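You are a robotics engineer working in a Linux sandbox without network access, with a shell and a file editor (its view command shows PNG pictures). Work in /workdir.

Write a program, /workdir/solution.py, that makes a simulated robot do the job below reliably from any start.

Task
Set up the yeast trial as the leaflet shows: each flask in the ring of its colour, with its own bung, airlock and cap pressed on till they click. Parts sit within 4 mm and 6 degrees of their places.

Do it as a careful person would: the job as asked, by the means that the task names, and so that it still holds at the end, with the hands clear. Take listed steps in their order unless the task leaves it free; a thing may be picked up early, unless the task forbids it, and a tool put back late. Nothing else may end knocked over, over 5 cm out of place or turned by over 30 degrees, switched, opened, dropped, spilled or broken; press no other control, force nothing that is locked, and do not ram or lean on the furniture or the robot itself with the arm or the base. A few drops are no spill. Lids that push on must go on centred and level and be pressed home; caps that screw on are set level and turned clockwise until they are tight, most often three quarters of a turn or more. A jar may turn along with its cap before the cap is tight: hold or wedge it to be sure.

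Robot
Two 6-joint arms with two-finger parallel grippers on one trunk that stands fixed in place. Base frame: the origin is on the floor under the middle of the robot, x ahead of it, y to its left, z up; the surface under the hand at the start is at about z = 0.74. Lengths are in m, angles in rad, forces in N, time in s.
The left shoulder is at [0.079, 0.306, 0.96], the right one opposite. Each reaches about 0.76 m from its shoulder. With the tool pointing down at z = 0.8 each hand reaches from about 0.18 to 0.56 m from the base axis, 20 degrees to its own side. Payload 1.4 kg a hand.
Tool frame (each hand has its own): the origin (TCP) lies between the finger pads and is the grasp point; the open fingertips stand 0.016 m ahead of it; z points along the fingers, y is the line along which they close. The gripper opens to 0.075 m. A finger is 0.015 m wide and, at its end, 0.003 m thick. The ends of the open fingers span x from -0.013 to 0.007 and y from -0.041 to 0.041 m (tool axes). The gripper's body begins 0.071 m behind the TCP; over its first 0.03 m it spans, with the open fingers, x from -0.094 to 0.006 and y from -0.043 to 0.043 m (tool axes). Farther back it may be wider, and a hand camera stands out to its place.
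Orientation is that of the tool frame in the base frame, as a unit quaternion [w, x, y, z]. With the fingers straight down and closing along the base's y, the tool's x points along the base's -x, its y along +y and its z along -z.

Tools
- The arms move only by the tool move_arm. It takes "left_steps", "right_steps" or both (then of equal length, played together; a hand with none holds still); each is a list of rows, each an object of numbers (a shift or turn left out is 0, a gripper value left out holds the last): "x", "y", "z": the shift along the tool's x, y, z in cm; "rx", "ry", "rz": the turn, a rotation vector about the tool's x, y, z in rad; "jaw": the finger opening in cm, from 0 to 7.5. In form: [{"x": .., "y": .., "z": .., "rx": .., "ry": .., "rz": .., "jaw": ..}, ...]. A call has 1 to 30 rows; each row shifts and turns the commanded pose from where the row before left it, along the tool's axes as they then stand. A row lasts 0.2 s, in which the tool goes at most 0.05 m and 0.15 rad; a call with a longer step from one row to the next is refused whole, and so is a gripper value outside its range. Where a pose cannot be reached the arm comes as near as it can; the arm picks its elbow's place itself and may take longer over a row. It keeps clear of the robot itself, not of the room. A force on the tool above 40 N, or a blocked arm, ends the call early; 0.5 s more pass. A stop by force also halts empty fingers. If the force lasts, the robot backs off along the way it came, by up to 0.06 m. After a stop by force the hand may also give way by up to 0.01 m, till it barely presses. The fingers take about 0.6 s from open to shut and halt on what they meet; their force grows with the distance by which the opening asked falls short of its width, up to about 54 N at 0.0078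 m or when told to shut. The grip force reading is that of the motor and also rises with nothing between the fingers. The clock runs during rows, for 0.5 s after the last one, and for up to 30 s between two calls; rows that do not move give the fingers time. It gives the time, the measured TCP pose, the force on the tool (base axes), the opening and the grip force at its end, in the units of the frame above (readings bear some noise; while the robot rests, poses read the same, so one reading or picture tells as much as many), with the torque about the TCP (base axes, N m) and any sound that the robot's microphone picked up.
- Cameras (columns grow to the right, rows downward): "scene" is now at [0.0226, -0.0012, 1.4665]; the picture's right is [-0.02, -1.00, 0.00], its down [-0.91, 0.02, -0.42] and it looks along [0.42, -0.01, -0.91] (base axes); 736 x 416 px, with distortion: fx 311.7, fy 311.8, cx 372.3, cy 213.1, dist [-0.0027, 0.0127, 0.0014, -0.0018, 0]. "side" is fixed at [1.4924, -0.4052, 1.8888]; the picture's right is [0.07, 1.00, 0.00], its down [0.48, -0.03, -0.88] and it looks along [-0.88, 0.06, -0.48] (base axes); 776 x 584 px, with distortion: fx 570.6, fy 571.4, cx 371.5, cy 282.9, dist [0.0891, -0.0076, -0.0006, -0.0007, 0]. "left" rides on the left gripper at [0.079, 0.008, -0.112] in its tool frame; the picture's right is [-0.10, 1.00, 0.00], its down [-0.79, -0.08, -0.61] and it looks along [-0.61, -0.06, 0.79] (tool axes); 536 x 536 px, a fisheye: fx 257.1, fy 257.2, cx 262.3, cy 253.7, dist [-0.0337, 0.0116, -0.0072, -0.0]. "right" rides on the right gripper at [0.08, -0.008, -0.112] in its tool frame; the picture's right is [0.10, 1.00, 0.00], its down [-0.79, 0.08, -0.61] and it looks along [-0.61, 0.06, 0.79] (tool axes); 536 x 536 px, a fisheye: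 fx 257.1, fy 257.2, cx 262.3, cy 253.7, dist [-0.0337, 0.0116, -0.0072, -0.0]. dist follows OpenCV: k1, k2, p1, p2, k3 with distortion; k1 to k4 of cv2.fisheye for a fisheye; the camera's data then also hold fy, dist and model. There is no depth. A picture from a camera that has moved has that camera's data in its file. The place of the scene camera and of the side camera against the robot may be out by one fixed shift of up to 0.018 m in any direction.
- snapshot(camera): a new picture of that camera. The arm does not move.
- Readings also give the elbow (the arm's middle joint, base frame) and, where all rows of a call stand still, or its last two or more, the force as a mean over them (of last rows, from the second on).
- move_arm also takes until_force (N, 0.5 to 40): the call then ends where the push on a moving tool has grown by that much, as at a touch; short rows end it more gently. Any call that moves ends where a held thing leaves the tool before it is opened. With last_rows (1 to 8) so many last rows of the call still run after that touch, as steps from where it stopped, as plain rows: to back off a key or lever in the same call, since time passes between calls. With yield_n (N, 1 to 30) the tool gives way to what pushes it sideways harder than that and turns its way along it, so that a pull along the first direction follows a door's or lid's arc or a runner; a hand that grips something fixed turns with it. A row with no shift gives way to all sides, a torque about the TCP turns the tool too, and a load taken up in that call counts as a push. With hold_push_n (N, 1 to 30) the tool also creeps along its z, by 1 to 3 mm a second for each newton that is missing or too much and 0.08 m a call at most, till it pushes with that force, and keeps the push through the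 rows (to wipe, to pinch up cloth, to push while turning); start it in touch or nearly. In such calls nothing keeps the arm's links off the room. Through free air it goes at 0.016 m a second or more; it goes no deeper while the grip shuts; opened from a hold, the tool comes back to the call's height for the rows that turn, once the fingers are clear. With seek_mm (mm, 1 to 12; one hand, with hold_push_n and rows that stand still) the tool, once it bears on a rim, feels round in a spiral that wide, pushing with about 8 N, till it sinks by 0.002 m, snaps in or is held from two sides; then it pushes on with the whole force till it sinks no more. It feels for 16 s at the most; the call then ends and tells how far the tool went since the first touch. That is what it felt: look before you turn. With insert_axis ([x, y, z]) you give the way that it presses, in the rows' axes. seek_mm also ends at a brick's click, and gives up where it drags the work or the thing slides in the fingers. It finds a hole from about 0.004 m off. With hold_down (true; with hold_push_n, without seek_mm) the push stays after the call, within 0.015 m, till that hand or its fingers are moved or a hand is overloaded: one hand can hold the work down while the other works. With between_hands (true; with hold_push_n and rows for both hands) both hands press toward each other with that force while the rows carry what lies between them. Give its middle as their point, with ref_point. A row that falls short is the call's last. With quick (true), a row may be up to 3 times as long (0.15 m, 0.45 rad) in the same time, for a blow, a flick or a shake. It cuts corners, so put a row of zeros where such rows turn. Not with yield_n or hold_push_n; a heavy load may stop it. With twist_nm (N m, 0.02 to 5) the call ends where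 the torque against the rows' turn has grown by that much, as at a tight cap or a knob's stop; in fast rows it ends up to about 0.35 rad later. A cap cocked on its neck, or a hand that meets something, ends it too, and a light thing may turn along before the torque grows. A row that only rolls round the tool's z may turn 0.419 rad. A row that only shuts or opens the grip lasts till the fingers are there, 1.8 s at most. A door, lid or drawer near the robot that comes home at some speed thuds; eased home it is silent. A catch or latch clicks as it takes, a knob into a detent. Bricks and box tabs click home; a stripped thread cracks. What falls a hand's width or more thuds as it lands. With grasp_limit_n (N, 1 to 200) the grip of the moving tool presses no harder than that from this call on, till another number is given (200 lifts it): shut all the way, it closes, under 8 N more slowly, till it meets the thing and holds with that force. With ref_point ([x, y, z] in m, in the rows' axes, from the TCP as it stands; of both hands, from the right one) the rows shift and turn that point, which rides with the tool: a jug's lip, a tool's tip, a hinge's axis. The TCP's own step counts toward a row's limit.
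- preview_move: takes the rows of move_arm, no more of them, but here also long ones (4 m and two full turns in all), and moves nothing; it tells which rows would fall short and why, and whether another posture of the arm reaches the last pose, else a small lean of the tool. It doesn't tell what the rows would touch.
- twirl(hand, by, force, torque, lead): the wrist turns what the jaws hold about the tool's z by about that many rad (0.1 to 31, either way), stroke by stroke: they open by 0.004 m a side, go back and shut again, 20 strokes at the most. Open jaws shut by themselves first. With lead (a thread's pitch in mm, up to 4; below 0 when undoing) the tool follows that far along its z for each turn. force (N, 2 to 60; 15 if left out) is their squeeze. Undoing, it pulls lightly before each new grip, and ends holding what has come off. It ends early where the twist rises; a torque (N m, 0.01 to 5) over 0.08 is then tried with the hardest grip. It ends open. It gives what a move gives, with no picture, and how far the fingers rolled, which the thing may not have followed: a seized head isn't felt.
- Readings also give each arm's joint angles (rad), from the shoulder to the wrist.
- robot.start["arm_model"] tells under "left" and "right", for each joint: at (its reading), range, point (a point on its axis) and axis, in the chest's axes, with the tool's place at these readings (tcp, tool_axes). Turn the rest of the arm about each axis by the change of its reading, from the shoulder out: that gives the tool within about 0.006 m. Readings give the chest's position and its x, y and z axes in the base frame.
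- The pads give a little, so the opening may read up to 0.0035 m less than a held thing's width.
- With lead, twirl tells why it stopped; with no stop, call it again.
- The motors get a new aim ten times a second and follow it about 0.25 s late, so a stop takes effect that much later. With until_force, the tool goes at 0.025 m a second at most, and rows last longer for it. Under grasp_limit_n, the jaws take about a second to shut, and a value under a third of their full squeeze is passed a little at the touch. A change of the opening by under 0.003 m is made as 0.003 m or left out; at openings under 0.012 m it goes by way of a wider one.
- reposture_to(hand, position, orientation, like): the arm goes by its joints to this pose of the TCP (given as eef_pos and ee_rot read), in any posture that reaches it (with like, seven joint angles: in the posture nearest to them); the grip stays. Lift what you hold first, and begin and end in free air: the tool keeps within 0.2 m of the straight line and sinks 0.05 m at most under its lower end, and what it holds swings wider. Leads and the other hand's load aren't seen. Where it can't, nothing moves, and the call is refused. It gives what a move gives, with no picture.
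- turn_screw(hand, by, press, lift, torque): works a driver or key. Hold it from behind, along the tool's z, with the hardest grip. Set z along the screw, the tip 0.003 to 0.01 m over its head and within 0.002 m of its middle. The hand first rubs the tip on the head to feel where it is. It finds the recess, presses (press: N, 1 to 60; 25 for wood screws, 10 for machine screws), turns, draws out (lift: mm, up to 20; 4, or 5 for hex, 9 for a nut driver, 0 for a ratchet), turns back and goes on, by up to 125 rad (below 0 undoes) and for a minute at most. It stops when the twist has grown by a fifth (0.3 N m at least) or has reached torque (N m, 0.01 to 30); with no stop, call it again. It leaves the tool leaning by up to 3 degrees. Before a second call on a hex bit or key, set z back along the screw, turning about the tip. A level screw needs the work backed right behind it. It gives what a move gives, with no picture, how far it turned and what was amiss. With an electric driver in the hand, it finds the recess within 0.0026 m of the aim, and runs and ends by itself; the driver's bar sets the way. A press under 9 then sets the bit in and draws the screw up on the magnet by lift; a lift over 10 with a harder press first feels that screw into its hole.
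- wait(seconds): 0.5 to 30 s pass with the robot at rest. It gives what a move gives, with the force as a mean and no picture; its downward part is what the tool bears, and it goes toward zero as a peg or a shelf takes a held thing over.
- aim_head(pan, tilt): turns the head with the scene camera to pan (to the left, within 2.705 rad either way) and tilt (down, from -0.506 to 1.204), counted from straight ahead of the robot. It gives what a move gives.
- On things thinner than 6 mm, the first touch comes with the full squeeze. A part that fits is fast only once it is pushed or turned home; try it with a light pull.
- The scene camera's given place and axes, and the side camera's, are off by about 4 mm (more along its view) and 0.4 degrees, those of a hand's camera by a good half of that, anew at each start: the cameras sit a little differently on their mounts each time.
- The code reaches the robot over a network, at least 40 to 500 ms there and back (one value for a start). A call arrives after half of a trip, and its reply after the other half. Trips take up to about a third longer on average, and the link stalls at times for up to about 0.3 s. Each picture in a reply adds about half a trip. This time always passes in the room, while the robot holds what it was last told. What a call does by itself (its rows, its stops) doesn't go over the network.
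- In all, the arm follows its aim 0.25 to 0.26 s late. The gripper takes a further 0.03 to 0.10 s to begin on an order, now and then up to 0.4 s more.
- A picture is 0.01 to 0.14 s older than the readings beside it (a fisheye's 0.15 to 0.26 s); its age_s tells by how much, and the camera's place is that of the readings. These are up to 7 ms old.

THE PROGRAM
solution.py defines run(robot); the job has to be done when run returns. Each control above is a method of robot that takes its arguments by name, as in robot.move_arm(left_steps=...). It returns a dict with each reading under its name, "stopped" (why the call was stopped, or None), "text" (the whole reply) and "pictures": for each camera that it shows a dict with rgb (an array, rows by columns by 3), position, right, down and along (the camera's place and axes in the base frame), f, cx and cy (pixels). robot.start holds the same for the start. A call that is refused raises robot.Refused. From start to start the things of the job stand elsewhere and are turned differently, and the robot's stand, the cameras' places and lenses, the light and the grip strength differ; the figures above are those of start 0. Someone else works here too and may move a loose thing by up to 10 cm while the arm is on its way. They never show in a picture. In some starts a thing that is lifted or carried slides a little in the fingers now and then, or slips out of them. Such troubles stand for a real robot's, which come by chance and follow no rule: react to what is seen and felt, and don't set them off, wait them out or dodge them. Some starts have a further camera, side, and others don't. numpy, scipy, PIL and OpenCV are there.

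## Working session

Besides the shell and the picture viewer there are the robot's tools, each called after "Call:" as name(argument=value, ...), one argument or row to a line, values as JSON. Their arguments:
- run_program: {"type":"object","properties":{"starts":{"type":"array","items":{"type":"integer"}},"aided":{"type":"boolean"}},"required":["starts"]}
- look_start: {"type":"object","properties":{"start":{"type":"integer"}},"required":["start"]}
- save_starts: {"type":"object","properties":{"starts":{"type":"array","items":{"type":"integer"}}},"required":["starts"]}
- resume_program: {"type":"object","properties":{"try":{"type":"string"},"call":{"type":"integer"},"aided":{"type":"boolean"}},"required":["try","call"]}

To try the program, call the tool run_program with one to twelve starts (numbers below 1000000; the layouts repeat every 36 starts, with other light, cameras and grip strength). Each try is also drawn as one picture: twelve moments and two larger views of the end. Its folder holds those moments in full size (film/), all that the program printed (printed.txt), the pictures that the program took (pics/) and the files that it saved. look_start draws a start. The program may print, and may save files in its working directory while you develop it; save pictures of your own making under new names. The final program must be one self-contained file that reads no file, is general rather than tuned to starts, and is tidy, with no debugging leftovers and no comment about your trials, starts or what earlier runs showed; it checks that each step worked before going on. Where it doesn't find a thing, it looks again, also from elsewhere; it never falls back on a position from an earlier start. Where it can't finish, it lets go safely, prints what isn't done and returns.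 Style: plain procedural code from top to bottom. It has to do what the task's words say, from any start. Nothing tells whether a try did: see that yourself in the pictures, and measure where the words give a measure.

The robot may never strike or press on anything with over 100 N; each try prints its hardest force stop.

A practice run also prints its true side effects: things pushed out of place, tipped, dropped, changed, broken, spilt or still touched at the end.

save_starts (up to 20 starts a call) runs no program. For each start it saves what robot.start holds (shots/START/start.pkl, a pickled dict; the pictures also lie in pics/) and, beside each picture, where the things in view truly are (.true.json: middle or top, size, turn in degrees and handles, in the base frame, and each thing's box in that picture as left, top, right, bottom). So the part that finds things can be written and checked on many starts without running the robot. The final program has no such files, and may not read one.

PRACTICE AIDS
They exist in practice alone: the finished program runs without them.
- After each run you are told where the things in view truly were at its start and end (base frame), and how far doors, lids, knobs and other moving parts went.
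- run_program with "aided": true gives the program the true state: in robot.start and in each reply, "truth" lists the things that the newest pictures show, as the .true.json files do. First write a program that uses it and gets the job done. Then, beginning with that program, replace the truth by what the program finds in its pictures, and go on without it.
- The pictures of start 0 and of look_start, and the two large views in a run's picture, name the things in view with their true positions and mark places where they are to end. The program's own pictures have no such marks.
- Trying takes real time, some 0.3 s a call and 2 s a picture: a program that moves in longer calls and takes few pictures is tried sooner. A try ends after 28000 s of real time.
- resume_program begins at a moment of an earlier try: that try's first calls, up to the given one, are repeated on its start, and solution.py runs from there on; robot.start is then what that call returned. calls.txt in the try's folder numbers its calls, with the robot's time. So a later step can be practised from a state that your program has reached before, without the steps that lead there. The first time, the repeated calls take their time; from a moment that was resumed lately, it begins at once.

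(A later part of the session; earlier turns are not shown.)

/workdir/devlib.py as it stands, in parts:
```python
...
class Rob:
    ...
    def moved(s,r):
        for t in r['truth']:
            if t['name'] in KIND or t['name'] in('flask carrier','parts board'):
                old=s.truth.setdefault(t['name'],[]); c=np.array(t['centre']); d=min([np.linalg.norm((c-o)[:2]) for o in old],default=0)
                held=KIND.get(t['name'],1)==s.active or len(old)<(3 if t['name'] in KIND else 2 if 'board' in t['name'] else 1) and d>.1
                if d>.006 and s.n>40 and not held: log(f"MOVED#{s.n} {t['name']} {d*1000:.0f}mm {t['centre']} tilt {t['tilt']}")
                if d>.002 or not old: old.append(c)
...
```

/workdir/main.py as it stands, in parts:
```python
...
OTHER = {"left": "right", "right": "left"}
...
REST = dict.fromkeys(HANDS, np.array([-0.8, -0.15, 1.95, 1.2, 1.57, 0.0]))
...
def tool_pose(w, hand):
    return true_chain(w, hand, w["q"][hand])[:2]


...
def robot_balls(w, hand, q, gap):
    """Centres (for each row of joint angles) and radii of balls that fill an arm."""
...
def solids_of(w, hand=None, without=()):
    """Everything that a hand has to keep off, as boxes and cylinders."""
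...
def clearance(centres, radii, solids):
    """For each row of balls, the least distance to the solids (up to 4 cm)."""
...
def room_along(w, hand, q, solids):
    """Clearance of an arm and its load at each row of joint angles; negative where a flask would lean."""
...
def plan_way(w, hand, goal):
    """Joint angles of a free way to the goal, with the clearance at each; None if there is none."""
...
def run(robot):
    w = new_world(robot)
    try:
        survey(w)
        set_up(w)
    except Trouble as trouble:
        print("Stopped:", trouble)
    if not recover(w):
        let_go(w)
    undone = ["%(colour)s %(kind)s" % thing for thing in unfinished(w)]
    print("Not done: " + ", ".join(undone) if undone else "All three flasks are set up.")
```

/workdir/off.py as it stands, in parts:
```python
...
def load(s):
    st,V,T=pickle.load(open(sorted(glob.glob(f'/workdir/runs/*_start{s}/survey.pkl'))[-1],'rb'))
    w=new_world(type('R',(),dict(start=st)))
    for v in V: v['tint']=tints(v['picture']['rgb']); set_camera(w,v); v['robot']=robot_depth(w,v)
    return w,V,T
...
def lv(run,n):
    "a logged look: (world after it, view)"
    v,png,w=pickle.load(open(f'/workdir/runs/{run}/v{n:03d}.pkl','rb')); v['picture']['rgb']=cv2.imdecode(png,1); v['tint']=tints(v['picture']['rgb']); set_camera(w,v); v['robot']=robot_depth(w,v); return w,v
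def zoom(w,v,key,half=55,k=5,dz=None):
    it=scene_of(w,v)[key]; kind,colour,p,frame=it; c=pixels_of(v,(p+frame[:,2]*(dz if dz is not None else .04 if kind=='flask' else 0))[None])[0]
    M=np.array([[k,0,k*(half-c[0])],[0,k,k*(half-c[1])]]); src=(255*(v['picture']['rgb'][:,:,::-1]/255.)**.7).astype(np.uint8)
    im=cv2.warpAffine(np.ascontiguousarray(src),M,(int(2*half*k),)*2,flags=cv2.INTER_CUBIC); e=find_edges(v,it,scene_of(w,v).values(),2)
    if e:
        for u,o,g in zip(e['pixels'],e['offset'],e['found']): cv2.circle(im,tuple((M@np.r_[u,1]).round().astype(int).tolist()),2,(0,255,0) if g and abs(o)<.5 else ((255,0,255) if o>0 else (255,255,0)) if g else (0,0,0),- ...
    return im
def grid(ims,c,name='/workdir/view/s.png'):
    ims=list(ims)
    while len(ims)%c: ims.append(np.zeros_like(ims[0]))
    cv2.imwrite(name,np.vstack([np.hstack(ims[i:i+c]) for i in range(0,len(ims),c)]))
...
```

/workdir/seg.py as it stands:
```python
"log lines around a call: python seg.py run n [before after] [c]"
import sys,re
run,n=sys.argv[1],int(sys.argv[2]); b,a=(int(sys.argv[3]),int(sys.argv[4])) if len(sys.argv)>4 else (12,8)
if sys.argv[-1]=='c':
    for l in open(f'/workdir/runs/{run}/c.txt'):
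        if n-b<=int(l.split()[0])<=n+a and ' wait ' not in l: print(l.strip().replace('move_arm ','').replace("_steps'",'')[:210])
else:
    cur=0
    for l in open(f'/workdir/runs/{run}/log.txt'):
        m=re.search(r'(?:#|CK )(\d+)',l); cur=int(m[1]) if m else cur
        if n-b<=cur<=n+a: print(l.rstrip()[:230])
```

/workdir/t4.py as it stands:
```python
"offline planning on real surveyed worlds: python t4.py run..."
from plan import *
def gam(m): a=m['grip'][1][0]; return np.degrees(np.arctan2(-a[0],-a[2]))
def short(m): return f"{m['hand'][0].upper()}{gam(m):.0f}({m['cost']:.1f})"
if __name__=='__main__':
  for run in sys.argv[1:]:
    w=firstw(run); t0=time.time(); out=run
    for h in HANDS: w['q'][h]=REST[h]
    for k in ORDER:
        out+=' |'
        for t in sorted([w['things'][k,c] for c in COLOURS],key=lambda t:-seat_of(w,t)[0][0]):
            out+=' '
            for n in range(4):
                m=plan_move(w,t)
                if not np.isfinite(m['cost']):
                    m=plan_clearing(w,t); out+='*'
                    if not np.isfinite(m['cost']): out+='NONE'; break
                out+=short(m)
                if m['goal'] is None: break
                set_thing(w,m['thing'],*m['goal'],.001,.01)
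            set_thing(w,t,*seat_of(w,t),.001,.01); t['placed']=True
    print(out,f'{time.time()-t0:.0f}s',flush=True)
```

```bash
cd /workdir && export OPENBLAS_NUM_THREADS=1 && python seg.py 024_start29 730 3 16; python seg.py 024_start29 730 3 8 c; python seg.py 023_start20 295 6 3 c; python - <<'EOF'
from plan import *
import main
for run,n,h in (('023_start20',293,'right'),):
    w=dict(bumps=[])|pickle.load(open(f'runs/{run}/ck_{n}.pkl','rb'))[0]
    S=solids_of(w,h); print(np.degrees(w['q'][h]),np.degrees(w['q'][OTHER[h]]),tool_pose(w,h)[0],tool_pose(w,OTHER[h])[0],room_along(w,h,np.array([w['q'][h],REST[h]]),S),[plan_way(w,h,REST[h]) is not None for _ in range(6)])
    c,r=robot_balls(w,h,w['q'][h][None],w['gap'][h]); R=[(clearance(c[:,i:i+1],r[i:i+1],[s])[0],i,k) for i in range(len(r)) for k,s in enumerate(S)]
    for d,i,k in sorted(R)[:3]: print(round(d*1000,1),i,c[0,i],r[i],S[k][0],S[k][2],S[k][3])
w,v=lv('024_start29',728); h='right'; S=solids_of(w,h); print(np.degrees(w['q'][h]),tool_pose(w,h)[0],room_along(w,h,np.array([w['q'][h],REST[h]]),S),[plan_way(w,h,REST[h]) is not None for _ in range(6)])
c,r=robot_balls(w,h,w['q'][h][None],w['gap'][h]); R=[(clearance(c[:,i:i+1],r[i:i+1],[s])[0],i,k) for i in range(len(r)) for k,s in enumerate(S)]
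for d,i,k in sorted(R)[:3]: print(round(d*1000,1),i,c[0,i],r[i],S[k][0],S[k][2],S[k][3])
EOF
```

```text
  look#728 r cr51/0.61 [1.5mm 1.8d] ([0.65, -0.285, 0.779], 2)
PRINT Trying again: no free way for the right arm
  lower from [ 117.  -412.1 -181.     0.7   -0.1]
  lowered -2.2 [ 118.3 -412.5 -191.9    0.3   -0.2]
729 {'right: 6} 1032.2 r [0.6477, -0.2857, 0.8237] g0.0386 f20.7 F[3.1, -0.2, -0.9] []
730 {'right: 3} 1033.7 r [0.6585, -0.2838, 0.79] g0.0386 f20.3 F[1.1, 0.2, 1.3] []
731 {'right: 5} 1035.3 r [0.6577, -0.2841, 0.7613] g0.0386 f20.3 F[-0.3, -0.3, 0.8] []
732 {'right: 3} 1036.4 r [0.6553, -0.2843, 0.757] g0.0386 f20.3 F[0.5, 0.5, 0.1] []
733 {'right: 3} 1037.6 r [0.6572, -0.2855, 0.7537] g0.0386 f20.6 F[-0.6, -0.5, 1.8] []
734 {'right: 3} 1038.8 r [0.6581, -0.2862, 0.7522] g0.0386 f20.3 F[6.0, 0.3, -1.6] []
735 {'right: 3} 1039.9 r [0.6584, -0.2862, 0.7519] g0.0386 f19.8 F[1.0, 1.1, 0.4] []
736 {'right: 3} 1041.1 r [0.659, -0.2866, 0.7517] g0.0386 f20.5 F[-3.6, -0.1, 1.7] []
737 {'right: 3} 1042.2 r [0.6591, -0.2865, 0.7516] g0.0386 f20.4 F[-1.7, -0.2, 2.1] []
738 {'right: 3} 1043.4 r [0.6591, -0.2869, 0.7519] g0.0386 f20.7 F[5.9, 0.6, 1.6] []
289 {'left: 6} 428.0 l [0.579, 0.1016, 0.8863] g0.0551 f0.2 F[3.9, -1.5, -1.2] []
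294 {'left: 6} 434.6 l [0.578, 0.1016, 0.9356] g0.0551 f0.1 F[5.0, -1.7, -0.7] []
295 {'left: 16} 438.5 l [0.2164, 0.4559, 0.9785] g0.0751 f0.0 F[2.1, 2.0, 1.0] []
296 {'right: 30} 445.4 r [0.2488, -0.4677, 0.9644] g0.0751 f0.0 F[-2.2, 3.3, -3.3] []
297 {'right: 2} 446.4 r [0.2199, -0.4628, 0.9778] g0.0751 f0.1 F[-0.8, 2.1, -3.6] []
298 {'left: 4} 449.0 l [0.2154, 0.4552, 0.9783] g0.051 f0.1 F[0.9, 0.4, 0.8] []
[ 35.901  54.542 112.834 -56.8    74.715 -92.708] [21.61  36.769 86.814 11.014 92.584  0.689] [0.521 0.04  0.815] [0.578 0.098 0.891] [0.013 0.04 ] [False, False, False, False, False, False]
13.2 48 [0.532 0.051 0.854] 0.0032500000000000003 [0.562 0.07  0.893] [0.026 0.026 0.026] True
13.6 44 [0.535 0.054 0.852] 0.002625 [0.562 0.07  0.893] [0.026 0.026 0.026] True
14.9 52 [0.527 0.046 0.857] 0.004125 [0.562 0.07  0.893] [0.026 0.026 0.026] True
[ 1.056 56.558 77.207  2.841 90.11   3.499] [ 0.645 -0.289  0.789] [0.008 0.04 ] [True, True, True, True, True, True]
24.6 0 [ 0.652 -0.268  0.775] 0.0017 [ 0.518 -0.29   0.734] [0.16  0.135 0.015] False
24.7 36 [ 0.652 -0.31   0.775] 0.0017 [ 0.518 -0.29   0.734] [0.16  0.135 0.015] False
25.4 100 [ 0.173 -0.299  1.038] 0.05 [ 0.06 -0.3   0.92] [0.055 0.055 0.07 ] True
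```

```bash
cd /workdir && ls runs/024_start30 | grep -v -E '^(v[0-9]|ck_|tour)'; du -sh runs; df -h /workdir | tail -1; export OPENBLAS_NUM_THREADS=1; (timeout 400 python t12.py 11 300 > /tmp/t12a.txt 2>&1 &) ; timeout 400 python t12.py 12 300; sleep 20; cat /tmp/t12a.txt
```

```text
c.txt
calls.txt
film
film.png
log.txt
pics
printed.txt
solution.py
7.9G	runs
/dev/vda        252G  9.6G   72G  12% /
0 021_start14 airlock red [0.703 0.012 0.756] [ 0.44 -0.9   0.  ] *NONE
1 021_start4 airlock yellow [ 0.743 -0.256  0.756] [-0.1   0.99  0.  ] *R35(2.6)*R130(2.9)*NONE
178 tried
0 021_start14 bung red [0.648 0.09  0.755] [-0.23  0.94  0.26] *NONE
1 020_start3 airlock red [0.654 0.1   0.756] [-0.79 -0.61  0.  ] *NONE
2 020_start3 cap yellow [ 0.746 -0.261  0.748] [0. 0. 1.] *NONE
178 tried
```

Call:
run_program(
  starts=[30,36,37,38,39,40,41,42,43,44,45,46],
  aided=true,
)

```text
start 30: the program ran to its end; ended at 1566 s after 810 calls; force stops 0; side effects: none; picture: runs/025_start30/film.png
truly, at the start (base frame, m): flask carrier middle [0.458, 0.013, 0.755], turned 153.0 degrees; trial flask middle [0.548, 0.258, 0.809], turned 131.0 degrees; trial flask middle [0.449, 0.259, 0.809], turned -93.0 degrees; trial flask middle [0.457, 0.423, 0.809], turned -93.0 degrees; bored bung middle [0.338, 0.236, 0.765], turned 117.0 degrees; airlock middle [0.441, -0.244, 0.765], turned -87.0 degrees; dust cap middle [0.451, -0.278, 0.757], turned 13.0 degrees; bored bung middle [0.536, 0.41, 0.765], turned 112.0 degrees; airlock middle [0.578, -0.31, 0.765], turned 12.0 degrees; dust cap middle [0.595, -0.213, 0.757], turned 67.0 degrees; bored bung middle [0.351, 0.332, 0.765], turned 2.0 degrees; airlock middle [0.599, -0.406, 0.765], turned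 41.0 degrees; dust cap middle [0.376, -0.348, 0.757], turned -111.0 degrees; parts board middle [0.473, 0.34, 0.746], turned -93.0 degrees; parts board middle [0.482, -0.334, 0.759], turned -81.0 degrees; filter sheet middle [0.525, -0.737, 0.81], turned -90.0 degrees
truly, at the end (base frame, m): flask carrier middle [0.459, 0.013, 0.755], turned 153.0 degrees; trial flask middle [0.541, -0.03, 0.814], turned 119.0 degrees; trial flask middle [0.458, 0.009, 0.814], turned -163.0 degrees; trial flask middle [0.376, 0.052, 0.814], turned -154.0 degrees; bored bung middle [0.541, -0.03, 0.872], turned 136.0 degrees; airlock middle [0.541, -0.03, 0.907], turned 12.0 degrees; dust cap middle [0.541, -0.03, 0.946], turned 2.0 degrees; bored bung middle [0.458, 0.009, 0.872], turned 63.0 degrees; airlock middle [0.458, 0.009, 0.907], turned 90.0 degrees; dust cap middle [0.458, 0.009, 0.946], turned 19.0 degrees; bored bung middle [0.376, 0.053, 0.872], turned -41.0 degrees; airlock middle [0.376, 0.053, 0.907], turned 85.0 degrees; dust cap middle [0.376, 0.053, 0.946], turned -76.0 degrees; parts board middle [0.473, 0.34, 0.746], turned -93.0 degrees; parts board middle [0.482, -0.335, 0.759], turned -81.0 degrees

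start 36: the program ran to its end; ended at 1171 s after 806 calls; force stops 0; side effects: none; picture: runs/025_start36/film.png
truly, at the start (base frame, m): flask carrier middle [0.359, 0.01, 0.755], turned -57.0 degrees; trial flask middle [0.489, 0.365, 0.809], turned 149.0 degrees; trial flask middle [0.471, 0.234, 0.809], turned 74.0 degrees; trial flask middle [0.367, 0.405, 0.809], turned -87.0 degrees; bored bung middle [0.262, 0.412, 0.765], turned -100.0 degrees; airlock middle [0.256, -0.249, 0.765], turned -73.0 degrees; dust cap middle [0.382, -0.398, 0.757], turned -92.0 degrees; bored bung middle [0.3, 0.348, 0.765], turned 79.0 degrees; airlock middle [0.391, -0.199, 0.765], turned -78.0 degrees; dust cap middle [0.34, -0.294, 0.757], turned -112.0 degrees; bored bung middle [0.19, 0.324, 0.755], turned 138.0 degrees; airlock middle [0.222, -0.334, 0.768], turned 37.0 degrees; dust cap middle [0.315, -0.378, 0.757], turned -94.0 degrees; parts board middle [0.374, -0.307, 0.759], turned -94.0 degrees; parts board middle [0.391, 0.324, 0.746], turned -87.0 degrees; rose wine taster middle [0.39, 0.417, 0.559], turned -90.0 degrees
truly, at the end (base frame, m): flask carrier middle [0.359, 0.01, 0.755], turned -57.0 degrees; trial flask middle [0.312, 0.087, 0.814], turned 59.0 degrees; trial flask middle [0.361, 0.011, 0.814], turned 44.0 degrees; trial flask middle [0.412, -0.065, 0.814], turned 154.0 degrees; bored bung middle [0.311, 0.088, 0.872], turned 130.0 degrees; airlock middle [0.311, 0.088, 0.907], turned -86.0 degrees; dust cap middle [0.311, 0.088, 0.946], turned -122.0 degrees; bored bung middle [0.361, 0.011, 0.872], turned 107.0 degrees; airlock middle [0.361, 0.011, 0.907], turned -141.0 degrees; dust cap middle [0.361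, 0.011, 0.946], turned -132.0 degrees; bored bung middle [0.411, -0.065, 0.872], turned -6.0 degrees; airlock middle [0.411, -0.065, 0.907], turned -117.0 degrees; dust cap middle [0.411, -0.065, 0.946], turned 26.0 degrees; parts board middle [0.374, -0.307, 0.759], turned -94.0 degrees; parts board middle [0.391, 0.324, 0.746], turned -87.0 degrees; filter sheet middle [0.425, -0.737, 0.81], turned -90.0 degrees

start 37: the program ran to its end; ended at 1489 s after 833 calls; force stops 0; side effects: none; picture: runs/025_start37/film.png
truly, at the start (base frame, m): flask carrier middle [0.527, 0.111, 0.755], turned -166.0 degrees; trial flask middle [0.623, 0.442, 0.809], turned 37.0 degrees; trial flask middle [0.48, 0.331, 0.809], turned -92.0 degrees; trial flask middle [0.48, 0.485, 0.809], turned -159.0 degrees; bored bung middle [0.571, 0.338, 0.765], turned 149.0 degrees; airlock middle [0.518, -0.149, 0.765], turned -36.0 degrees; dust cap middle [0.509, -0.305, 0.757], turned 98.0 degrees; bored bung middle [0.366, 0.487, 0.765], turned -18.0 degrees; airlock middle [0.634, -0.214, 0.765], turned -26.0 degrees; dust cap middle [0.512, -0.209, 0.757], turned 67.0 degrees; bored bung middle [0.394, 0.368, 0.765], turned -172.0 degrees; airlock middle [0.669, -0.082, 0.757], turned -3.0 degrees; dust cap middle [0.4, -0.139, 0.757], turned -107.0 degrees; parts board middle [0.524, -0.229, 0.759], turned -93.0 degrees; parts board middle [0.504, 0.412, 0.746], turned -92.0 degrees
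truly, at the end (base frame, m): flask carrier middle [0.528, 0.111, 0.755], turned -166.0 degrees; trial flask middle [0.62, 0.13, 0.814], turned 8.0 degrees; trial flask middle [0.53, 0.108, 0.814], turned -142.0 degrees; trial flask middle [0.441, 0.085, 0.814], turned 152.0 degrees; bored bung middle [0.62, 0.131, 0.872], turned 81.0 degrees; airlock middle [0.62, 0.131, 0.907], turned -90.0 degrees; dust cap middle [0.62, 0.131, 0.946], turned 19.0 degrees; bored bung middle [0.53, 0.107, 0.872], turned -119.0 degrees; airlock middle [0.53, 0.107, 0.907], turned 136.0 degrees; dust cap middle [0.53, 0.107, 0.946], turned 128.0 degrees; bored bung middle [0.441, 0.085, 0.872], turned 169.0 degrees; airlock middle [0.441, 0.085, 0.907], turned -163.0 degrees; dust cap middle [0.441, 0.085, 0.946], turned -89.0 degrees; parts board middle [0.504, 0.412, 0.746], turned -92.0 degrees

start 38: the program ran to its end; ended at 1456 s after 760 calls; force stops 0; side effects: none; picture: runs/025_start38/film.png
truly, at the start (base frame, m): flask carrier middle [0.521, 0.106, 0.755], turned -169.0 degrees; trial flask middle [0.614, 0.518, 0.809], turned 172.0 degrees; trial flask middle [0.576, 0.406, 0.809], turned -50.0 degrees; trial flask middle [0.522, 0.549, 0.809], turned -88.0 degrees; bored bung middle [0.368, 0.445, 0.756], turned -117.0 degrees; airlock middle [0.611, -0.037, 0.757], turned 160.0 degrees; dust cap middle [0.507, -0.209, 0.757], turned -11.0 degrees; bored bung middle [0.455, 0.512, 0.765], turned -6.0 degrees; airlock middle [0.461, 0.007, 0.756], turned -123.0 degrees; dust cap middle [0.418, -0.196, 0.757], turned -17.0 degrees; bored bung middle [0.447, 0.379, 0.765], turned 167.0 degrees; airlock middle [0.535, -0.353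, 0.756], turned -42.0 degrees; dust cap middle [0.652, -0.191, 0.757], turned 26.0 degrees; filter sheet middle [0.575, -0.637, 0.81], turned -90.0 degrees; parts board middle [0.545, 0.467, 0.746], turned -88.0 degrees; filter sheet middle [0.575, -0.675, 0.81], turned -90.0 degrees
truly, at the end (base frame, m): flask carrier middle [0.522, 0.106, 0.755], turned -169.0 degrees; trial flask middle [0.614, 0.118, 0.814], turned 113.0 degrees; trial flask middle [0.523, 0.103, 0.814], turned -90.0 degrees; trial flask middle [0.433, 0.086, 0.814], turned -120.0 degrees; bored bung middle [0.614, 0.117, 0.872], turned -108.0 degrees; airlock middle [0.614, 0.117, 0.907], turned -3.0 degrees; dust cap middle [0.614, 0.117, 0.946], turned -2.0 degrees; bored bung middle [0.523, 0.103, 0.872], turned -37.0 degrees; airlock middle [0.523, 0.103, 0.907], turned -15.0 degrees; dust cap middle [0.523, 0.103, 0.946], turned 22.0 degrees; bored bung middle [0.433, 0.085, 0.872], turned 87.0 degrees; airlock middle [0.433, 0.085, 0.907], turned 35.0 degrees; dust cap middle [0.433, 0.086, 0.946], turned 106.0 degrees; parts board middle [0.545, 0.467, 0.746], turned -88.0 degrees; filter sheet middle [0.575, -0.637, 0.81], turned -90.0 degrees

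start 39: the program ran to its end; ended at 1183 s after 764 calls; force stops 0; side effects: none; picture: runs/025_start39/film.png
truly, at the start (base frame, m): flask carrier middle [0.508, 0.077, 0.755], turned 139.0 degrees; trial flask middle [0.617, 0.341, 0.809], turned 178.0 degrees; trial flask middle [0.636, 0.483, 0.809], turned -110.0 degrees; trial flask middle [0.407, 0.485, 0.81], turned -93.0 degrees; bored bung middle [0.538, 0.306, 0.765], turned 81.0 degrees; airlock middle [0.404, -0.239, 0.765], turned 93.0 degrees; dust cap middle [0.625, -0.131, 0.757], turned -116.0 degrees; bored bung middle [0.54, 0.413, 0.765], turned 124.0 degrees; airlock middle [0.54, -0.117, 0.767], turned 146.0 degrees; dust cap middle [0.644, -0.3, 0.757], turned 175.0 degrees; bored bung middle [0.408, 0.409, 0.765], turned -68.0 degrees; airlock middle [0.398, -0.376, 0.766], turned 159.0 degrees; dust cap middle [0.455, -0.292, 0.757], turned 90.0 degrees; parts board middle [0.516, -0.242, 0.759], turned -83.0 degrees; parts board middle [0.53, 0.403, 0.746], turned -88.0 degrees
truly, at the end (base frame, m): flask carrier middle [0.51, 0.077, 0.755], turned 139.0 degrees; trial flask middle [0.579, 0.013, 0.814], turned 139.0 degrees; trial flask middle [0.509, 0.074, 0.814], turned -140.0 degrees; trial flask middle [0.438, 0.133, 0.814], turned 177.0 degrees; bored bung middle [0.578, 0.013, 0.872], turned 71.0 degrees; airlock middle [0.578, 0.013, 0.907], turned 153.0 degrees; dust cap middle [0.578, 0.013, 0.946], turned -106.0 degrees; bored bung middle [0.509, 0.075, 0.872], turned 111.0 degrees; airlock middle [0.509, 0.075, 0.907], turned -128.0 degrees; dust cap middle [0.509, 0.075, 0.946], turned -155.0 degrees; bored bung middle [0.438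, 0.133, 0.872], turned -92.0 degrees; airlock middle [0.438, 0.134, 0.907], turned -75.0 degrees; dust cap middle [0.438, 0.134, 0.946], turned 80.0 degrees; parts board middle [0.53, 0.403, 0.746], turned -88.0 degrees; parts board middle [0.516, -0.242, 0.759], turned -83.0 degrees

start 40: the program ran to its end; ended at 1314 s after 814 calls; force stops 0; side effects: none; picture: runs/025_start40/film.png
truly, at the start (base frame, m): flask carrier middle [0.561, 0.122, 0.755], turned 172.0 degrees; trial flask middle [0.614, 0.459, 0.809], turned 134.0 degrees; trial flask middle [0.5, 0.302, 0.809], turned -84.0 degrees; trial flask middle [0.483, 0.465, 0.809], turned -84.0 degrees; bored bung middle [0.507, 0.377, 0.765], turned 53.0 degrees; airlock middle [0.633, -0.355, 0.756], turned -125.0 degrees; dust cap middle [0.65, -0.224, 0.757], turned 104.0 degrees; bored bung middle [0.393, 0.46, 0.765], turned -141.0 degrees; airlock middle [0.64, -0.152, 0.765], turned -15.0 degrees; dust cap middle [0.518, -0.201, 0.757], turned -11.0 degrees; bored bung middle [0.372, 0.385, 0.765], turned -124.0 degrees; airlock middle [0.494, -0.287, 0.765], turned 173.0 degrees; dust cap middle [0.405, -0.286, 0.757], turned -49.0 degrees; parts board middle [0.511, 0.386, 0.746], turned -84.0 degrees; filter sheet middle [0.575, -0.687, 0.81], turned -90.0 degrees
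truly, at the end (base frame, m): flask carrier middle [0.562, 0.122, 0.755], turned 172.0 degrees; trial flask middle [0.654, 0.106, 0.814], turned 82.0 degrees; trial flask middle [0.563, 0.118, 0.814], turned -132.0 degrees; trial flask middle [0.471, 0.131, 0.814], turned -126.0 degrees; bored bung middle [0.654, 0.107, 0.872], turned -7.0 degrees; airlock middle [0.654, 0.107, 0.907], turned -61.0 degrees; dust cap middle [0.654, 0.107, 0.946], turned 174.0 degrees; bored bung middle [0.562, 0.119, 0.872], turned -180.0 degrees; airlock middle [0.562, 0.119, 0.907], turned 95.0 degrees; dust cap middle [0.562, 0.119, 0.946], turned -51.0 degrees; bored bung middle [0.471, 0.131, 0.872], turned -155.0 degrees; airlock middle [0.471, 0.131, 0.907], turned -165.0 degrees; dust cap middle [0.471, 0.131, 0.946], turned -8.0 degrees; parts board middle [0.511, 0.386, 0.746], turned -84.0 degrees

start 41: the program ran to its end; ended at 1191 s after 732 calls; force stops 0; side effects: none; picture: runs/025_start41/film.png
truly, at the start (base frame, m): flask carrier middle [0.482, -0.013, 0.755], turned 165.0 degrees; trial flask middle [0.545, 0.406, 0.809], turned 104.0 degrees; trial flask middle [0.471, 0.25, 0.809], turned -79.0 degrees; trial flask middle [0.341, 0.397, 0.809], turned 93.0 degrees; bored bung middle [0.317, 0.145, 0.756], turned 140.0 degrees; airlock middle [0.343, -0.465, 0.768], turned 119.0 degrees; dust cap middle [0.471, -0.318, 0.757], turned 146.0 degrees; bored bung middle [0.382, 0.324, 0.765], turned 161.0 degrees; airlock middle [0.49, -0.405, 0.765], turned 119.0 degrees; dust cap middle [0.4, -0.394, 0.757], turned -137.0 degrees; bored bung middle [0.475, 0.339, 0.765], turned 23.0 degrees; airlock middle [0.611, -0.364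, 0.766], turned 17.0 degrees; dust cap middle [0.5, -0.236, 0.757], turned -81.0 degrees; parts board middle [0.475, 0.335, 0.746], turned -79.0 degrees; filter sheet middle [0.525, -0.787, 0.81], turned -90.0 degrees; parts board middle [0.49, -0.344, 0.759], turned -90.0 degrees
truly, at the end (base frame, m): flask carrier middle [0.482, -0.014, 0.755], turned 165.0 degrees; trial flask middle [0.57, -0.042, 0.814], turned 44.0 degrees; trial flask middle [0.482, -0.018, 0.814], turned -138.0 degrees; trial flask middle [0.392, 0.008, 0.814], turned 73.0 degrees; bored bung middle [0.57, -0.042, 0.872], turned 127.0 degrees; airlock middle [0.57, -0.042, 0.907], turned -114.0 degrees; dust cap middle [0.57, -0.042, 0.946], turned 166.0 degrees; bored bung middle [0.482, -0.018, 0.872], turned 92.0 degrees; airlock middle [0.482, -0.018, 0.907], turned -64.0 degrees; dust cap middle [0.482, -0.018, 0.946], turned -136.0 degrees; bored bung middle [0.393, 0.008, 0.872], turned -27.0 degrees; airlock middle [0.393, 0.008, 0.907], turned 149.0 degrees; dust cap middle [0.393, 0.008, 0.946], turned -112.0 degrees; parts board middle [0.475, 0.335, 0.746], turned -79.0 degrees; parts board middle [0.49, -0.344, 0.759], turned -90.0 degrees

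start 42: the program ran to its end; ended at 1081 s after 706 calls; force stops 0; side effects: none; picture: runs/025_start42/film.png
truly, at the start (base frame, m): flask carrier middle [0.449, -0.043, 0.755], turned -12.0 degrees; trial flask middle [0.56, 0.255, 0.809], turned 169.0 degrees; trial flask middle [0.455, 0.241, 0.809], turned -96.0 degrees; trial flask middle [0.491, 0.388, 0.809], turned 154.0 degrees; bored bung middle [0.345, 0.191, 0.765], turned 32.0 degrees; airlock middle [0.611, -0.42, 0.765], turned 113.0 degrees; dust cap middle [0.43, -0.441, 0.757], turned -119.0 degrees; bored bung middle [0.365, 0.416, 0.765], turned -103.0 degrees; airlock middle [0.348, -0.473, 0.765], turned 146.0 degrees; dust cap middle [0.491, -0.313, 0.757], turned 150.0 degrees; bored bung middle [0.387, 0.331, 0.765], turned -95.0 degrees; airlock middle [0.605, -0.249, 0.765], turned 150.0 degrees; dust cap middle [0.343, -0.268, 0.757], turned -142.0 degrees; parts board middle [0.473, 0.315, 0.746], turned -86.0 degrees; parts board middle [0.48, -0.355, 0.759], turned -87.0 degrees
truly, at the end (base frame, m): flask carrier middle [0.449, -0.043, 0.755], turned -12.0 degrees; trial flask middle [0.362, -0.021, 0.814], turned 144.0 degrees; trial flask middle [0.451, -0.04, 0.814], turned -166.0 degrees; trial flask middle [0.541, -0.061, 0.814], turned 75.0 degrees; bored bung middle [0.361, -0.02, 0.872], turned -38.0 degrees; airlock middle [0.361, -0.02, 0.907], turned 146.0 degrees; dust cap middle [0.361, -0.02, 0.946], turned -9.0 degrees; bored bung middle [0.451, -0.04, 0.872], turned 147.0 degrees; airlock middle [0.451, -0.04, 0.907], turned -119.0 degrees; dust cap middle [0.451, -0.04, 0.946], turned -130.0 degrees; bored bung middle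 [0.541, -0.061, 0.872], turned -94.0 degrees; airlock middle [0.541, -0.061, 0.907], turned -89.0 degrees; dust cap middle [0.541, -0.061, 0.946], turned -142.0 degrees; parts board middle [0.48, -0.355, 0.759], turned -87.0 degrees; parts board middle [0.473, 0.315, 0.746], turned -86.0 degrees

start 43: the program ran to its end; ended at 1151 s after 715 calls; force stops 0; side effects: none; picture: runs/025_start43/film.png
truly, at the start (base frame, m): flask carrier middle [0.454, 0.017, 0.755], turned -23.0 degrees; trial flask middle [0.523, 0.484, 0.809], turned 103.0 degrees; trial flask middle [0.424, 0.35, 0.809], turned 87.0 degrees; trial flask middle [0.416, 0.504, 0.809], turned -87.0 degrees; bored bung middle [0.341, 0.343, 0.765], turned -87.0 degrees; airlock middle [0.34, -0.224, 0.765], turned -179.0 degrees; dust cap middle [0.445, -0.233, 0.757], turned -41.0 degrees; bored bung middle [0.303, 0.529, 0.765], turned -167.0 degrees; airlock middle [0.56, -0.352, 0.765], turned -139.0 degrees; dust cap middle [0.297, -0.354, 0.757], turned 76.0 degrees; bored bung middle [0.583, 0.346, 0.765], turned 84.0 degrees; airlock middle [0.54, -0.271, 0.765], turned -6.0 degrees; dust cap middle [0.436, -0.374, 0.757], turned -85.0 degrees; parts board middle [0.422, -0.276, 0.759], turned -88.0 degrees; parts board middle [0.441, 0.424, 0.746], turned -87.0 degrees; rose wine taster middle [0.44, 0.467, 0.559], turned -90.0 degrees
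truly, at the end (base frame, m): flask carrier middle [0.455, 0.017, 0.755], turned -23.0 degrees; trial flask middle [0.372, 0.057, 0.814], turned 69.0 degrees; trial flask middle [0.456, 0.021, 0.814], turned 78.0 degrees; trial flask middle [0.541, -0.017, 0.814], turned -117.0 degrees; bored bung middle [0.372, 0.057, 0.872], turned -78.0 degrees; airlock middle [0.372, 0.057, 0.907], turned 89.0 degrees; dust cap middle [0.372, 0.057, 0.946], turned -42.0 degrees; bored bung middle [0.456, 0.021, 0.872], turned 57.0 degrees; airlock middle [0.456, 0.021, 0.907], turned -132.0 degrees; dust cap middle [0.456, 0.021, 0.946], turned -125.0 degrees; bored bung middle [0.542, -0.016, 0.872], turned 82.0 degrees; airlock middle [0.542, -0.016, 0.907], turned -27.0 degrees; dust cap middle [0.542, -0.016, 0.946], turned -65.0 degrees; parts board middle [0.441, 0.424, 0.746], turned -87.0 degrees; parts board middle [0.422, -0.276, 0.759], turned -88.0 degrees; filter sheet middle [0.475, -0.687, 0.81], turned -90.0 degrees

start 44: the program ran to its end; ended at 1026 s after 721 calls; force stops 0; side effects: none; picture: runs/025_start44/film.png
truly, at the start (base frame, m): flask carrier middle [0.45, -0.013, 0.755], turned 14.0 degrees; trial flask middle [0.509, 0.314, 0.809], turned -168.0 degrees; trial flask middle [0.392, 0.25, 0.809], turned 95.0 degrees; trial flask middle [0.45, 0.408, 0.809], turned -84.0 degrees; bored bung middle [0.623, 0.226, 0.765], turned -17.0 degrees; airlock middle [0.424, -0.414, 0.765], turned -26.0 degrees; dust cap middle [0.362, -0.293, 0.757], turned -34.0 degrees; bored bung middle [0.571, 0.431, 0.765], turned 34.0 degrees; airlock middle [0.626, -0.276, 0.765], turned 87.0 degrees; dust cap middle [0.485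, -0.428, 0.757], turned 35.0 degrees; bored bung middle [0.33, 0.13, 0.756], turned -19.0 degrees; airlock middle [0.612, -0.452, 0.765], turned -150.0 degrees; dust cap middle [0.355, -0.463, 0.757], turned -124.0 degrees; parts board middle [0.478, 0.328, 0.746], turned -84.0 degrees; parts board middle [0.487, -0.353, 0.759], turned -88.0 degrees
truly, at the end (base frame, m): flask carrier middle [0.45, -0.014, 0.755], turned 15.0 degrees; trial flask middle [0.361, -0.035, 0.814], turned 171.0 degrees; trial flask middle [0.451, -0.011, 0.814], turned 17.0 degrees; trial flask middle [0.539, 0.011, 0.814], turned -96.0 degrees; bored bung middle [0.361, -0.035, 0.872], turned -7.0 degrees; airlock middle [0.361, -0.035, 0.907], turned -87.0 degrees; dust cap middle [0.361, -0.035, 0.946], turned 5.0 degrees; bored bung middle [0.45, -0.011, 0.872], turned -6.0 degrees; airlock middle [0.45, -0.011, 0.907], turned 164.0 degrees; dust cap middle [0.45, -0.011, 0.946], turned 85.0 degrees; bored bung middle [0.539, 0.011, 0.872], turned -39.0 degrees; airlock middle [0.539, 0.011, 0.907], turned 17.0 degrees; dust cap middle [0.539, 0.011, 0.946], turned -43.0 degrees; parts board middle [0.487, -0.352, 0.759], turned -88.0 degrees; parts board middle [0.478, 0.328, 0.746], turned -84.0 degrees

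start 45: the program ran to its end; ended at 1106 s after 780 calls; force stops 0; side effects: none; picture: runs/025_start45/film.png
truly, at the start (base frame, m): flask carrier middle [0.512, -0.104, 0.755], turned 150.0 degrees; trial flask middle [0.651, 0.142, 0.809], turned -24.0 degrees; trial flask middle [0.536, 0.101, 0.809], turned 73.0 degrees; trial flask middle [0.565, 0.236, 0.809], turned 105.0 degrees; bored bung middle [0.499, 0.196, 0.765], turned 18.0 degrees; airlock middle [0.528, -0.361, 0.765], turned -44.0 degrees; dust cap middle [0.673, -0.305, 0.757], turned -117.0 degrees; bored bung middle [0.362, 0.134, 0.756], turned 102.0 degrees; airlock middle [0.522, -0.283, 0.765], turned -92.0 degrees; dust cap middle [0.428, -0.351, 0.757], turned -43.0 degrees; bored bung middle [0.429, 0.137, 0.765], turned -103.0 degrees; airlock middle [0.608, -0.425, 0.771], turned 156.0 degrees; dust cap middle [0.419, -0.46, 0.757], turned -118.0 degrees; parts board middle [0.544, -0.384, 0.759], turned -92.0 degrees; parts board middle [0.53, 0.194, 0.746], turned -81.0 degrees
truly, at the end (base frame, m): flask carrier middle [0.513, -0.105, 0.755], turned 150.0 degrees; trial flask middle [0.592, -0.154, 0.814], turned -45.0 degrees; trial flask middle [0.512, -0.107, 0.814], turned 72.0 degrees; trial flask middle [0.433, -0.062, 0.814], turned 64.0 degrees; bored bung middle [0.592, -0.154, 0.872], turned 36.0 degrees; airlock middle [0.592, -0.154, 0.907], turned 129.0 degrees; dust cap middle [0.592, -0.154, 0.946], turned -117.0 degrees; bored bung middle [0.512, -0.108, 0.872], turned 71.0 degrees; airlock middle [0.512, -0.108, 0.907], turned -142.0 degrees; dust cap middle [0.512, -0.108, 0.946], turned -23.0 degrees; bored bung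 middle [0.434, -0.062, 0.872], turned -44.0 degrees; airlock middle [0.434, -0.062, 0.907], turned 144.0 degrees; dust cap middle [0.434, -0.062, 0.946], turned -67.0 degrees; parts board middle [0.544, -0.384, 0.759], turned -92.0 degrees

start 46: the program ran to its end; ended at 1212 s after 804 calls; force stops 0; side effects: none; picture: runs/025_start46/film.png
truly, at the start (base frame, m): flask carrier middle [0.511, 0.122, 0.755], turned 34.0 degrees; trial flask middle [0.604, 0.46, 0.809], turned -100.0 degrees; trial flask middle [0.431, 0.328, 0.809], turned 18.0 degrees; trial flask middle [0.507, 0.454, 0.809], turned -176.0 degrees; bored bung middle [0.557, 0.327, 0.765], turned -159.0 degrees; airlock middle [0.57, -0.356, 0.768], turned -3.0 degrees; dust cap middle [0.349, -0.174, 0.757], turned -80.0 degrees; bored bung middle [0.29, 0.523, 0.756], turned 86.0 degrees; airlock middle [0.6, -0.132, 0.765], turned 124.0 degrees; dust cap middle [0.594, -0.219, 0.757], turned 35.0 degrees; bored bung middle [0.617, 0.32, 0.765], turned 136.0 degrees; airlock middle [0.317, -0.335, 0.768], turned 121.0 degrees; dust cap middle [0.484, -0.285, 0.757], turned 5.0 degrees; parts board middle [0.496, 0.414, 0.746], turned -89.0 degrees; filter sheet middle [0.525, -0.687, 0.81], turned -90.0 degrees; parts board middle [0.466, -0.223, 0.759], turned -88.0 degrees
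truly, at the end (base frame, m): flask carrier middle [0.512, 0.121, 0.755], turned 34.0 degrees; trial flask middle [0.436, 0.071, 0.814], turned -120.0 degrees; trial flask middle [0.512, 0.123, 0.814], turned 27.0 degrees; trial flask middle [0.588, 0.174, 0.814], turned 173.0 degrees; bored bung middle [0.436, 0.071, 0.872], turned 140.0 degrees; airlock middle [0.436, 0.071, 0.907], turned -50.0 degrees; dust cap middle [0.436, 0.071, 0.946], turned -59.0 degrees; bored bung middle [0.512, 0.122, 0.872], turned 130.0 degrees; airlock middle [0.512, 0.122, 0.907], turned 56.0 degrees; dust cap middle [0.512, 0.122, 0.946], turned 46.0 degrees; bored bung middle [0.588, 0.174, 0.872], turned 77.0 degrees; airlock middle [0.588, 0.174, 0.907], turned -110.0 degrees; dust cap middle [0.588, 0.174, 0.946], turned 73.0 degrees; parts board middle [0.496, 0.414, 0.746], turned -89.0 degrees; parts board middle [0.466, -0.223, 0.759], turned -88.0 degrees; filter sheet middle [0.525, -0.687, 0.81], turned -90.0 degrees
```

```bash
cd /workdir && sed -i "s/if t\['name'\] in KIND or t\['name'\] in('flask carrier','parts board'):/if t['name'] in KIND or t['name'] in('flask carrier','parts board'):/; s/if d>.006 and s.n>40 and not held:/if d>.006 and s.n>40 and not held and not('board' in t['name'] and d>.08):/" devlib.py && python sm.py 025 1100 | sed -E 's/ MOVED#[0-9]+ board [0-9]{2,3}mm//g; s/All three flasks are set up./OK/'
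```

```text
30:  rfL yfL bfL rbR ybL bbL raR <@352 the red airlock is not where it was> MOVED#379 cap 6mm S389 [red airlock, red cap] raR baR~ baR yaR~ yaR rcR ycR bcR <@756 OK>
36:  bfL yfL rfL ybL rbL S298 [blue bung] bbL~ <@309 the blue bung is not where it was> S321 [blue bung] bbL~ <@331 the blue bung is not where it was> S343 [blue bung] bbL~ bbL raR baR yaR~ yaL rcR ycR bcR <@751 OK>
37:  rfL yfL bfL rbL ybL bbL raR yaR~ yaL baR~ baL ycL MOVED#606 cap 48mm MOVED#607 cap 9mm <@603 the yellow cap is not where it was> S609 [yellow cap] ycL bcL rcR~ rcL <@774 OK>
38:  rfL yfL bfL rbL ybL bbL yaR baR raR~ raL rcL ycL bcR <@706 OK>
39:  rfL yfL bfL rbL ybL bbL raR baR yaR~ yaL rcR ycR bcR <@706 OK>
40:  rfL MOVED#41 flask 31mm S94 [blue flask] yfL bfL rbL ybL bbL raR~ raL baR yaR~ yaL ycL bcR rcR~ rcL <@753 OK>
41:  rfL yfL bfL rbR ybL bbL raR yaR S469 [blue airlock] baR rcR ycR bcR MOVED#658 cap 36mm MOVED#659 cap 44mm <@655 the blue cap is not where it was> S661 [blue cap] bcR <@671 OK>
42:  bfL yfL rfL MOVED#157 flask 58mm MOVED#158 flask 13mm <@154 the red flask is not where it was> S160 [red flask] rfL bbL ybL rbL baR yaR raR bcR ycR rcR <@654 OK>
43:  bfL yfL rfL bbL ybL rbL <@296 the red bung did not click> rbL! baR raL yaR bcR ycR rcR <@662 OK>
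44:  bfL yfL rfL bbR ybL rbL yaR raR baR~ baR ycR rcR bcR <@667 OK>
45:  rfL yfL bfL rbR ybR bbR raR(nw) yaR MOVED#461 airlock 6mm S512 [blue airlock] baR rcR <@577 the red cap is not where it was> S591 [red cap] rcR <@601 the red cap is not where it was> S607 [red cap] ycR rcR bcR <@725 OK>
46:  bfL yfL rfL bbL ybL MOVED#269 bung 7mm rbL baR yaR~ yaL raR ycR rcL bcR~ bcL <@737 OK>
```

```bash
cd /workdir; cp -r src /tmp/src_025; python seg.py 025_start30 352 0 40; echo; python seg.py 025_start36 298 1 50; echo; python seg.py 025_start45 577 0 32; python seg.py 025_start45 461 10 8;  python seg.py 025_start46 269 12 6
```

```text
  look#352 l fb14/0.79 bb40/1.00 [1.0mm 0.0d] [1.0mm 0.0d] ([0.376, 0.051, 0.872], 0)
  done True [ 0.1 -0.1 -0.4 -0.1 -0. ] ([0.376, 0.051, 0.872], 0)
CK 352
== red airlock right gam 90 cost 5.4 gap 40   t=662.0
  look#357 r ar120/0.96 [0.1mm 0.0d] ([0.441, -0.244, 0.765], 90)
  look#360 r ar133/0.86 [0.0mm 0.0d] ([0.441, -0.244, 0.765], 90)
  look#363 r ar143/0.78 [0.0mm 0.0d] ([0.441, -0.244, 0.765], 90)
  grasped 0.03 26.3 [1.5 0.  1.1]
  look#374 r ar84/0.87 cr42/0.24 [1.3mm 0.4d] ([0.442, -0.245, 0.805], 90)
  look#377 r br62/0.92 ar113/0.12 [0.0mm 0.0d] [2.4mm 0.3d] ([0.545, -0.008, 0.955], 31)
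PRINT Trying again: the red airlock is not where it was
MOVED#379 dust cap 6mm [0.452, -0.286, 0.757] tilt 0
  lower from [ -94.9 -213.1 -125.1   57.1    3.1]
  lowered 14.1 [ -98.1 -212.5 -126.7   57.1    2.7]
  look#388 r ar111/0.79 cr45/0.11 [7.5mm 8.5d] ([0.444, -0.253, 0.765], 90)
SEARCH 389 ['red airlock', 'red cap']
  missing []

  look#298 l fr14/1.00 br37/1.00 [1.4mm 0.2d] [0.9mm 0.1d] ([0.31, 0.087, 0.872], 0)
  done True [-0.7  0.2 -0.8 -0.1 -0.1] ([0.31, 0.087, 0.872], 0)
SEARCH 298 ['blue bung']
  missing []
CK 309
== blue bung left gam -90 cost 4.0 gap 51 PARK  t=438.1
  look#313 l bb91/0.66 [0.6mm 0.2d] ([0.19, 0.324, 0.755], 75)
  look#316 l bb100/0.19 [0.2mm 0.0d] ([0.19, 0.324, 0.755], 75)
  look#319 l bb113/0.00 [0.1mm 0.0d] ([0.19, 0.324, 0.755], 75)
PRINT Trying again: the blue bung is not where it was
SEARCH 321 ['blue bung']
  missing []
CK 331
== blue bung left gam -90 cost 4.0 gap 51 PARK  t=473.9
  look#335 l bb91/0.89 [0.5mm 0.4d] ([0.19, 0.324, 0.755], 75)
  look#338 l bb100/0.49 [0.3mm 0.2d] ([0.19, 0.324, 0.755], 75)
  look#341 l bb112/0.00 [0.0mm 0.0d] ([0.19, 0.324, 0.755], 75)
PRINT Trying again: the blue bung is not where it was
SEARCH 343 ['blue bung']
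  missing []

  look#577 r ry56/0.29 rb78/0.14 bb20/0.60 ab74/0.47 [0.4mm 0.1d] [0.5mm 0.0d] ([0.434, -0.062, 0.907], 0)
  done True [-0.1  0.1 -0.   0.   0.1] ([0.434, -0.062, 0.907], 0)
CK 577
== red cap right gam 45 cost 0.9 gap 57   t=797.7
  look#583 r cr48/0.77 [0.0mm 0.0d] ([0.673, -0.305, 0.757], 0)
MOVED#584 parts board 91mm [0.635, -0.387, 0.511] tilt 0
  look#586 r cr44/0.64 [0.0mm 0.1d] ([0.673, -0.305, 0.757], 0)
  look#589 r cr30/0.00 [0.0mm 0.0d] ([0.673, -0.305, 0.757], 0)
PRINT Trying again: the red cap is not where it was
SEARCH 591 ['red cap']
  missing []
CK 601
== red cap right gam 50 cost 0.9 gap 57   t=837.3
  look#605 r cr37/0.00 [0.0mm 0.0d] ([0.673, -0.305, 0.757], 0)
PRINT Trying again: the red cap is not where it was
SEARCH 607 ['red cap']
  missing []
  look#453 r ay133/0.93 [0.0mm 0.0d] ([0.522, -0.283, 0.765], 90)
  look#456 r ay149/0.86 [0.0mm 0.0d] ([0.522, -0.283, 0.765], 90)
  look#459 r ay162/0.80 [0.0mm 0.0d] ([0.522, -0.283, 0.765], 90)
MOVED#461 airlock 6mm [0.52, -0.289, 0.765] tilt 91
  grasped 0.031 26.4 [-2.1 -0.  -1.5]
  look#257 l by73/0.86 [1.1mm 0.3d] ([0.29, 0.523, 0.756], 90)
  look#260 l by85/0.95 [0.1mm 0.2d] ([0.29, 0.523, 0.756], 90)
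  look#263 l by89/0.75 [0.1mm 0.1d] ([0.29, 0.523, 0.756], 90)
MOVED#269 bored bung 7mm [0.296, 0.526, 0.755] tilt 76
  grasped 0.0308 10.2 [ 1.2 -0.  -0.9]
  look#274 l by56/0.80 [10.7mm 8.6d] ([0.294, 0.522, 0.791], 76)
```

```bash
cd /workdir && export OPENBLAS_NUM_THREADS=1 && python - <<'EOF'
from off import *
ims=[]
for run,n,key,h in (('025_start30',374,('airlock','red'),110),('025_start30',377,('airlock','red'),110),('025_start36',313,('bung','blue'),80),('025_start36',319,('bung','blue'),80),('025_start45',586,('cap','red'),80),('025_start45',589,('cap','red'),80),('025_start45',605,('cap','red'),80),('025_start46',274,('bung','yellow'),80)):
    w,v=lv(run,n); ims.append(cv2.resize(zoom(w,v,key,h,200/h),(400,400)))
grid(ims,4)
EOF
```

```text
(no output)
```

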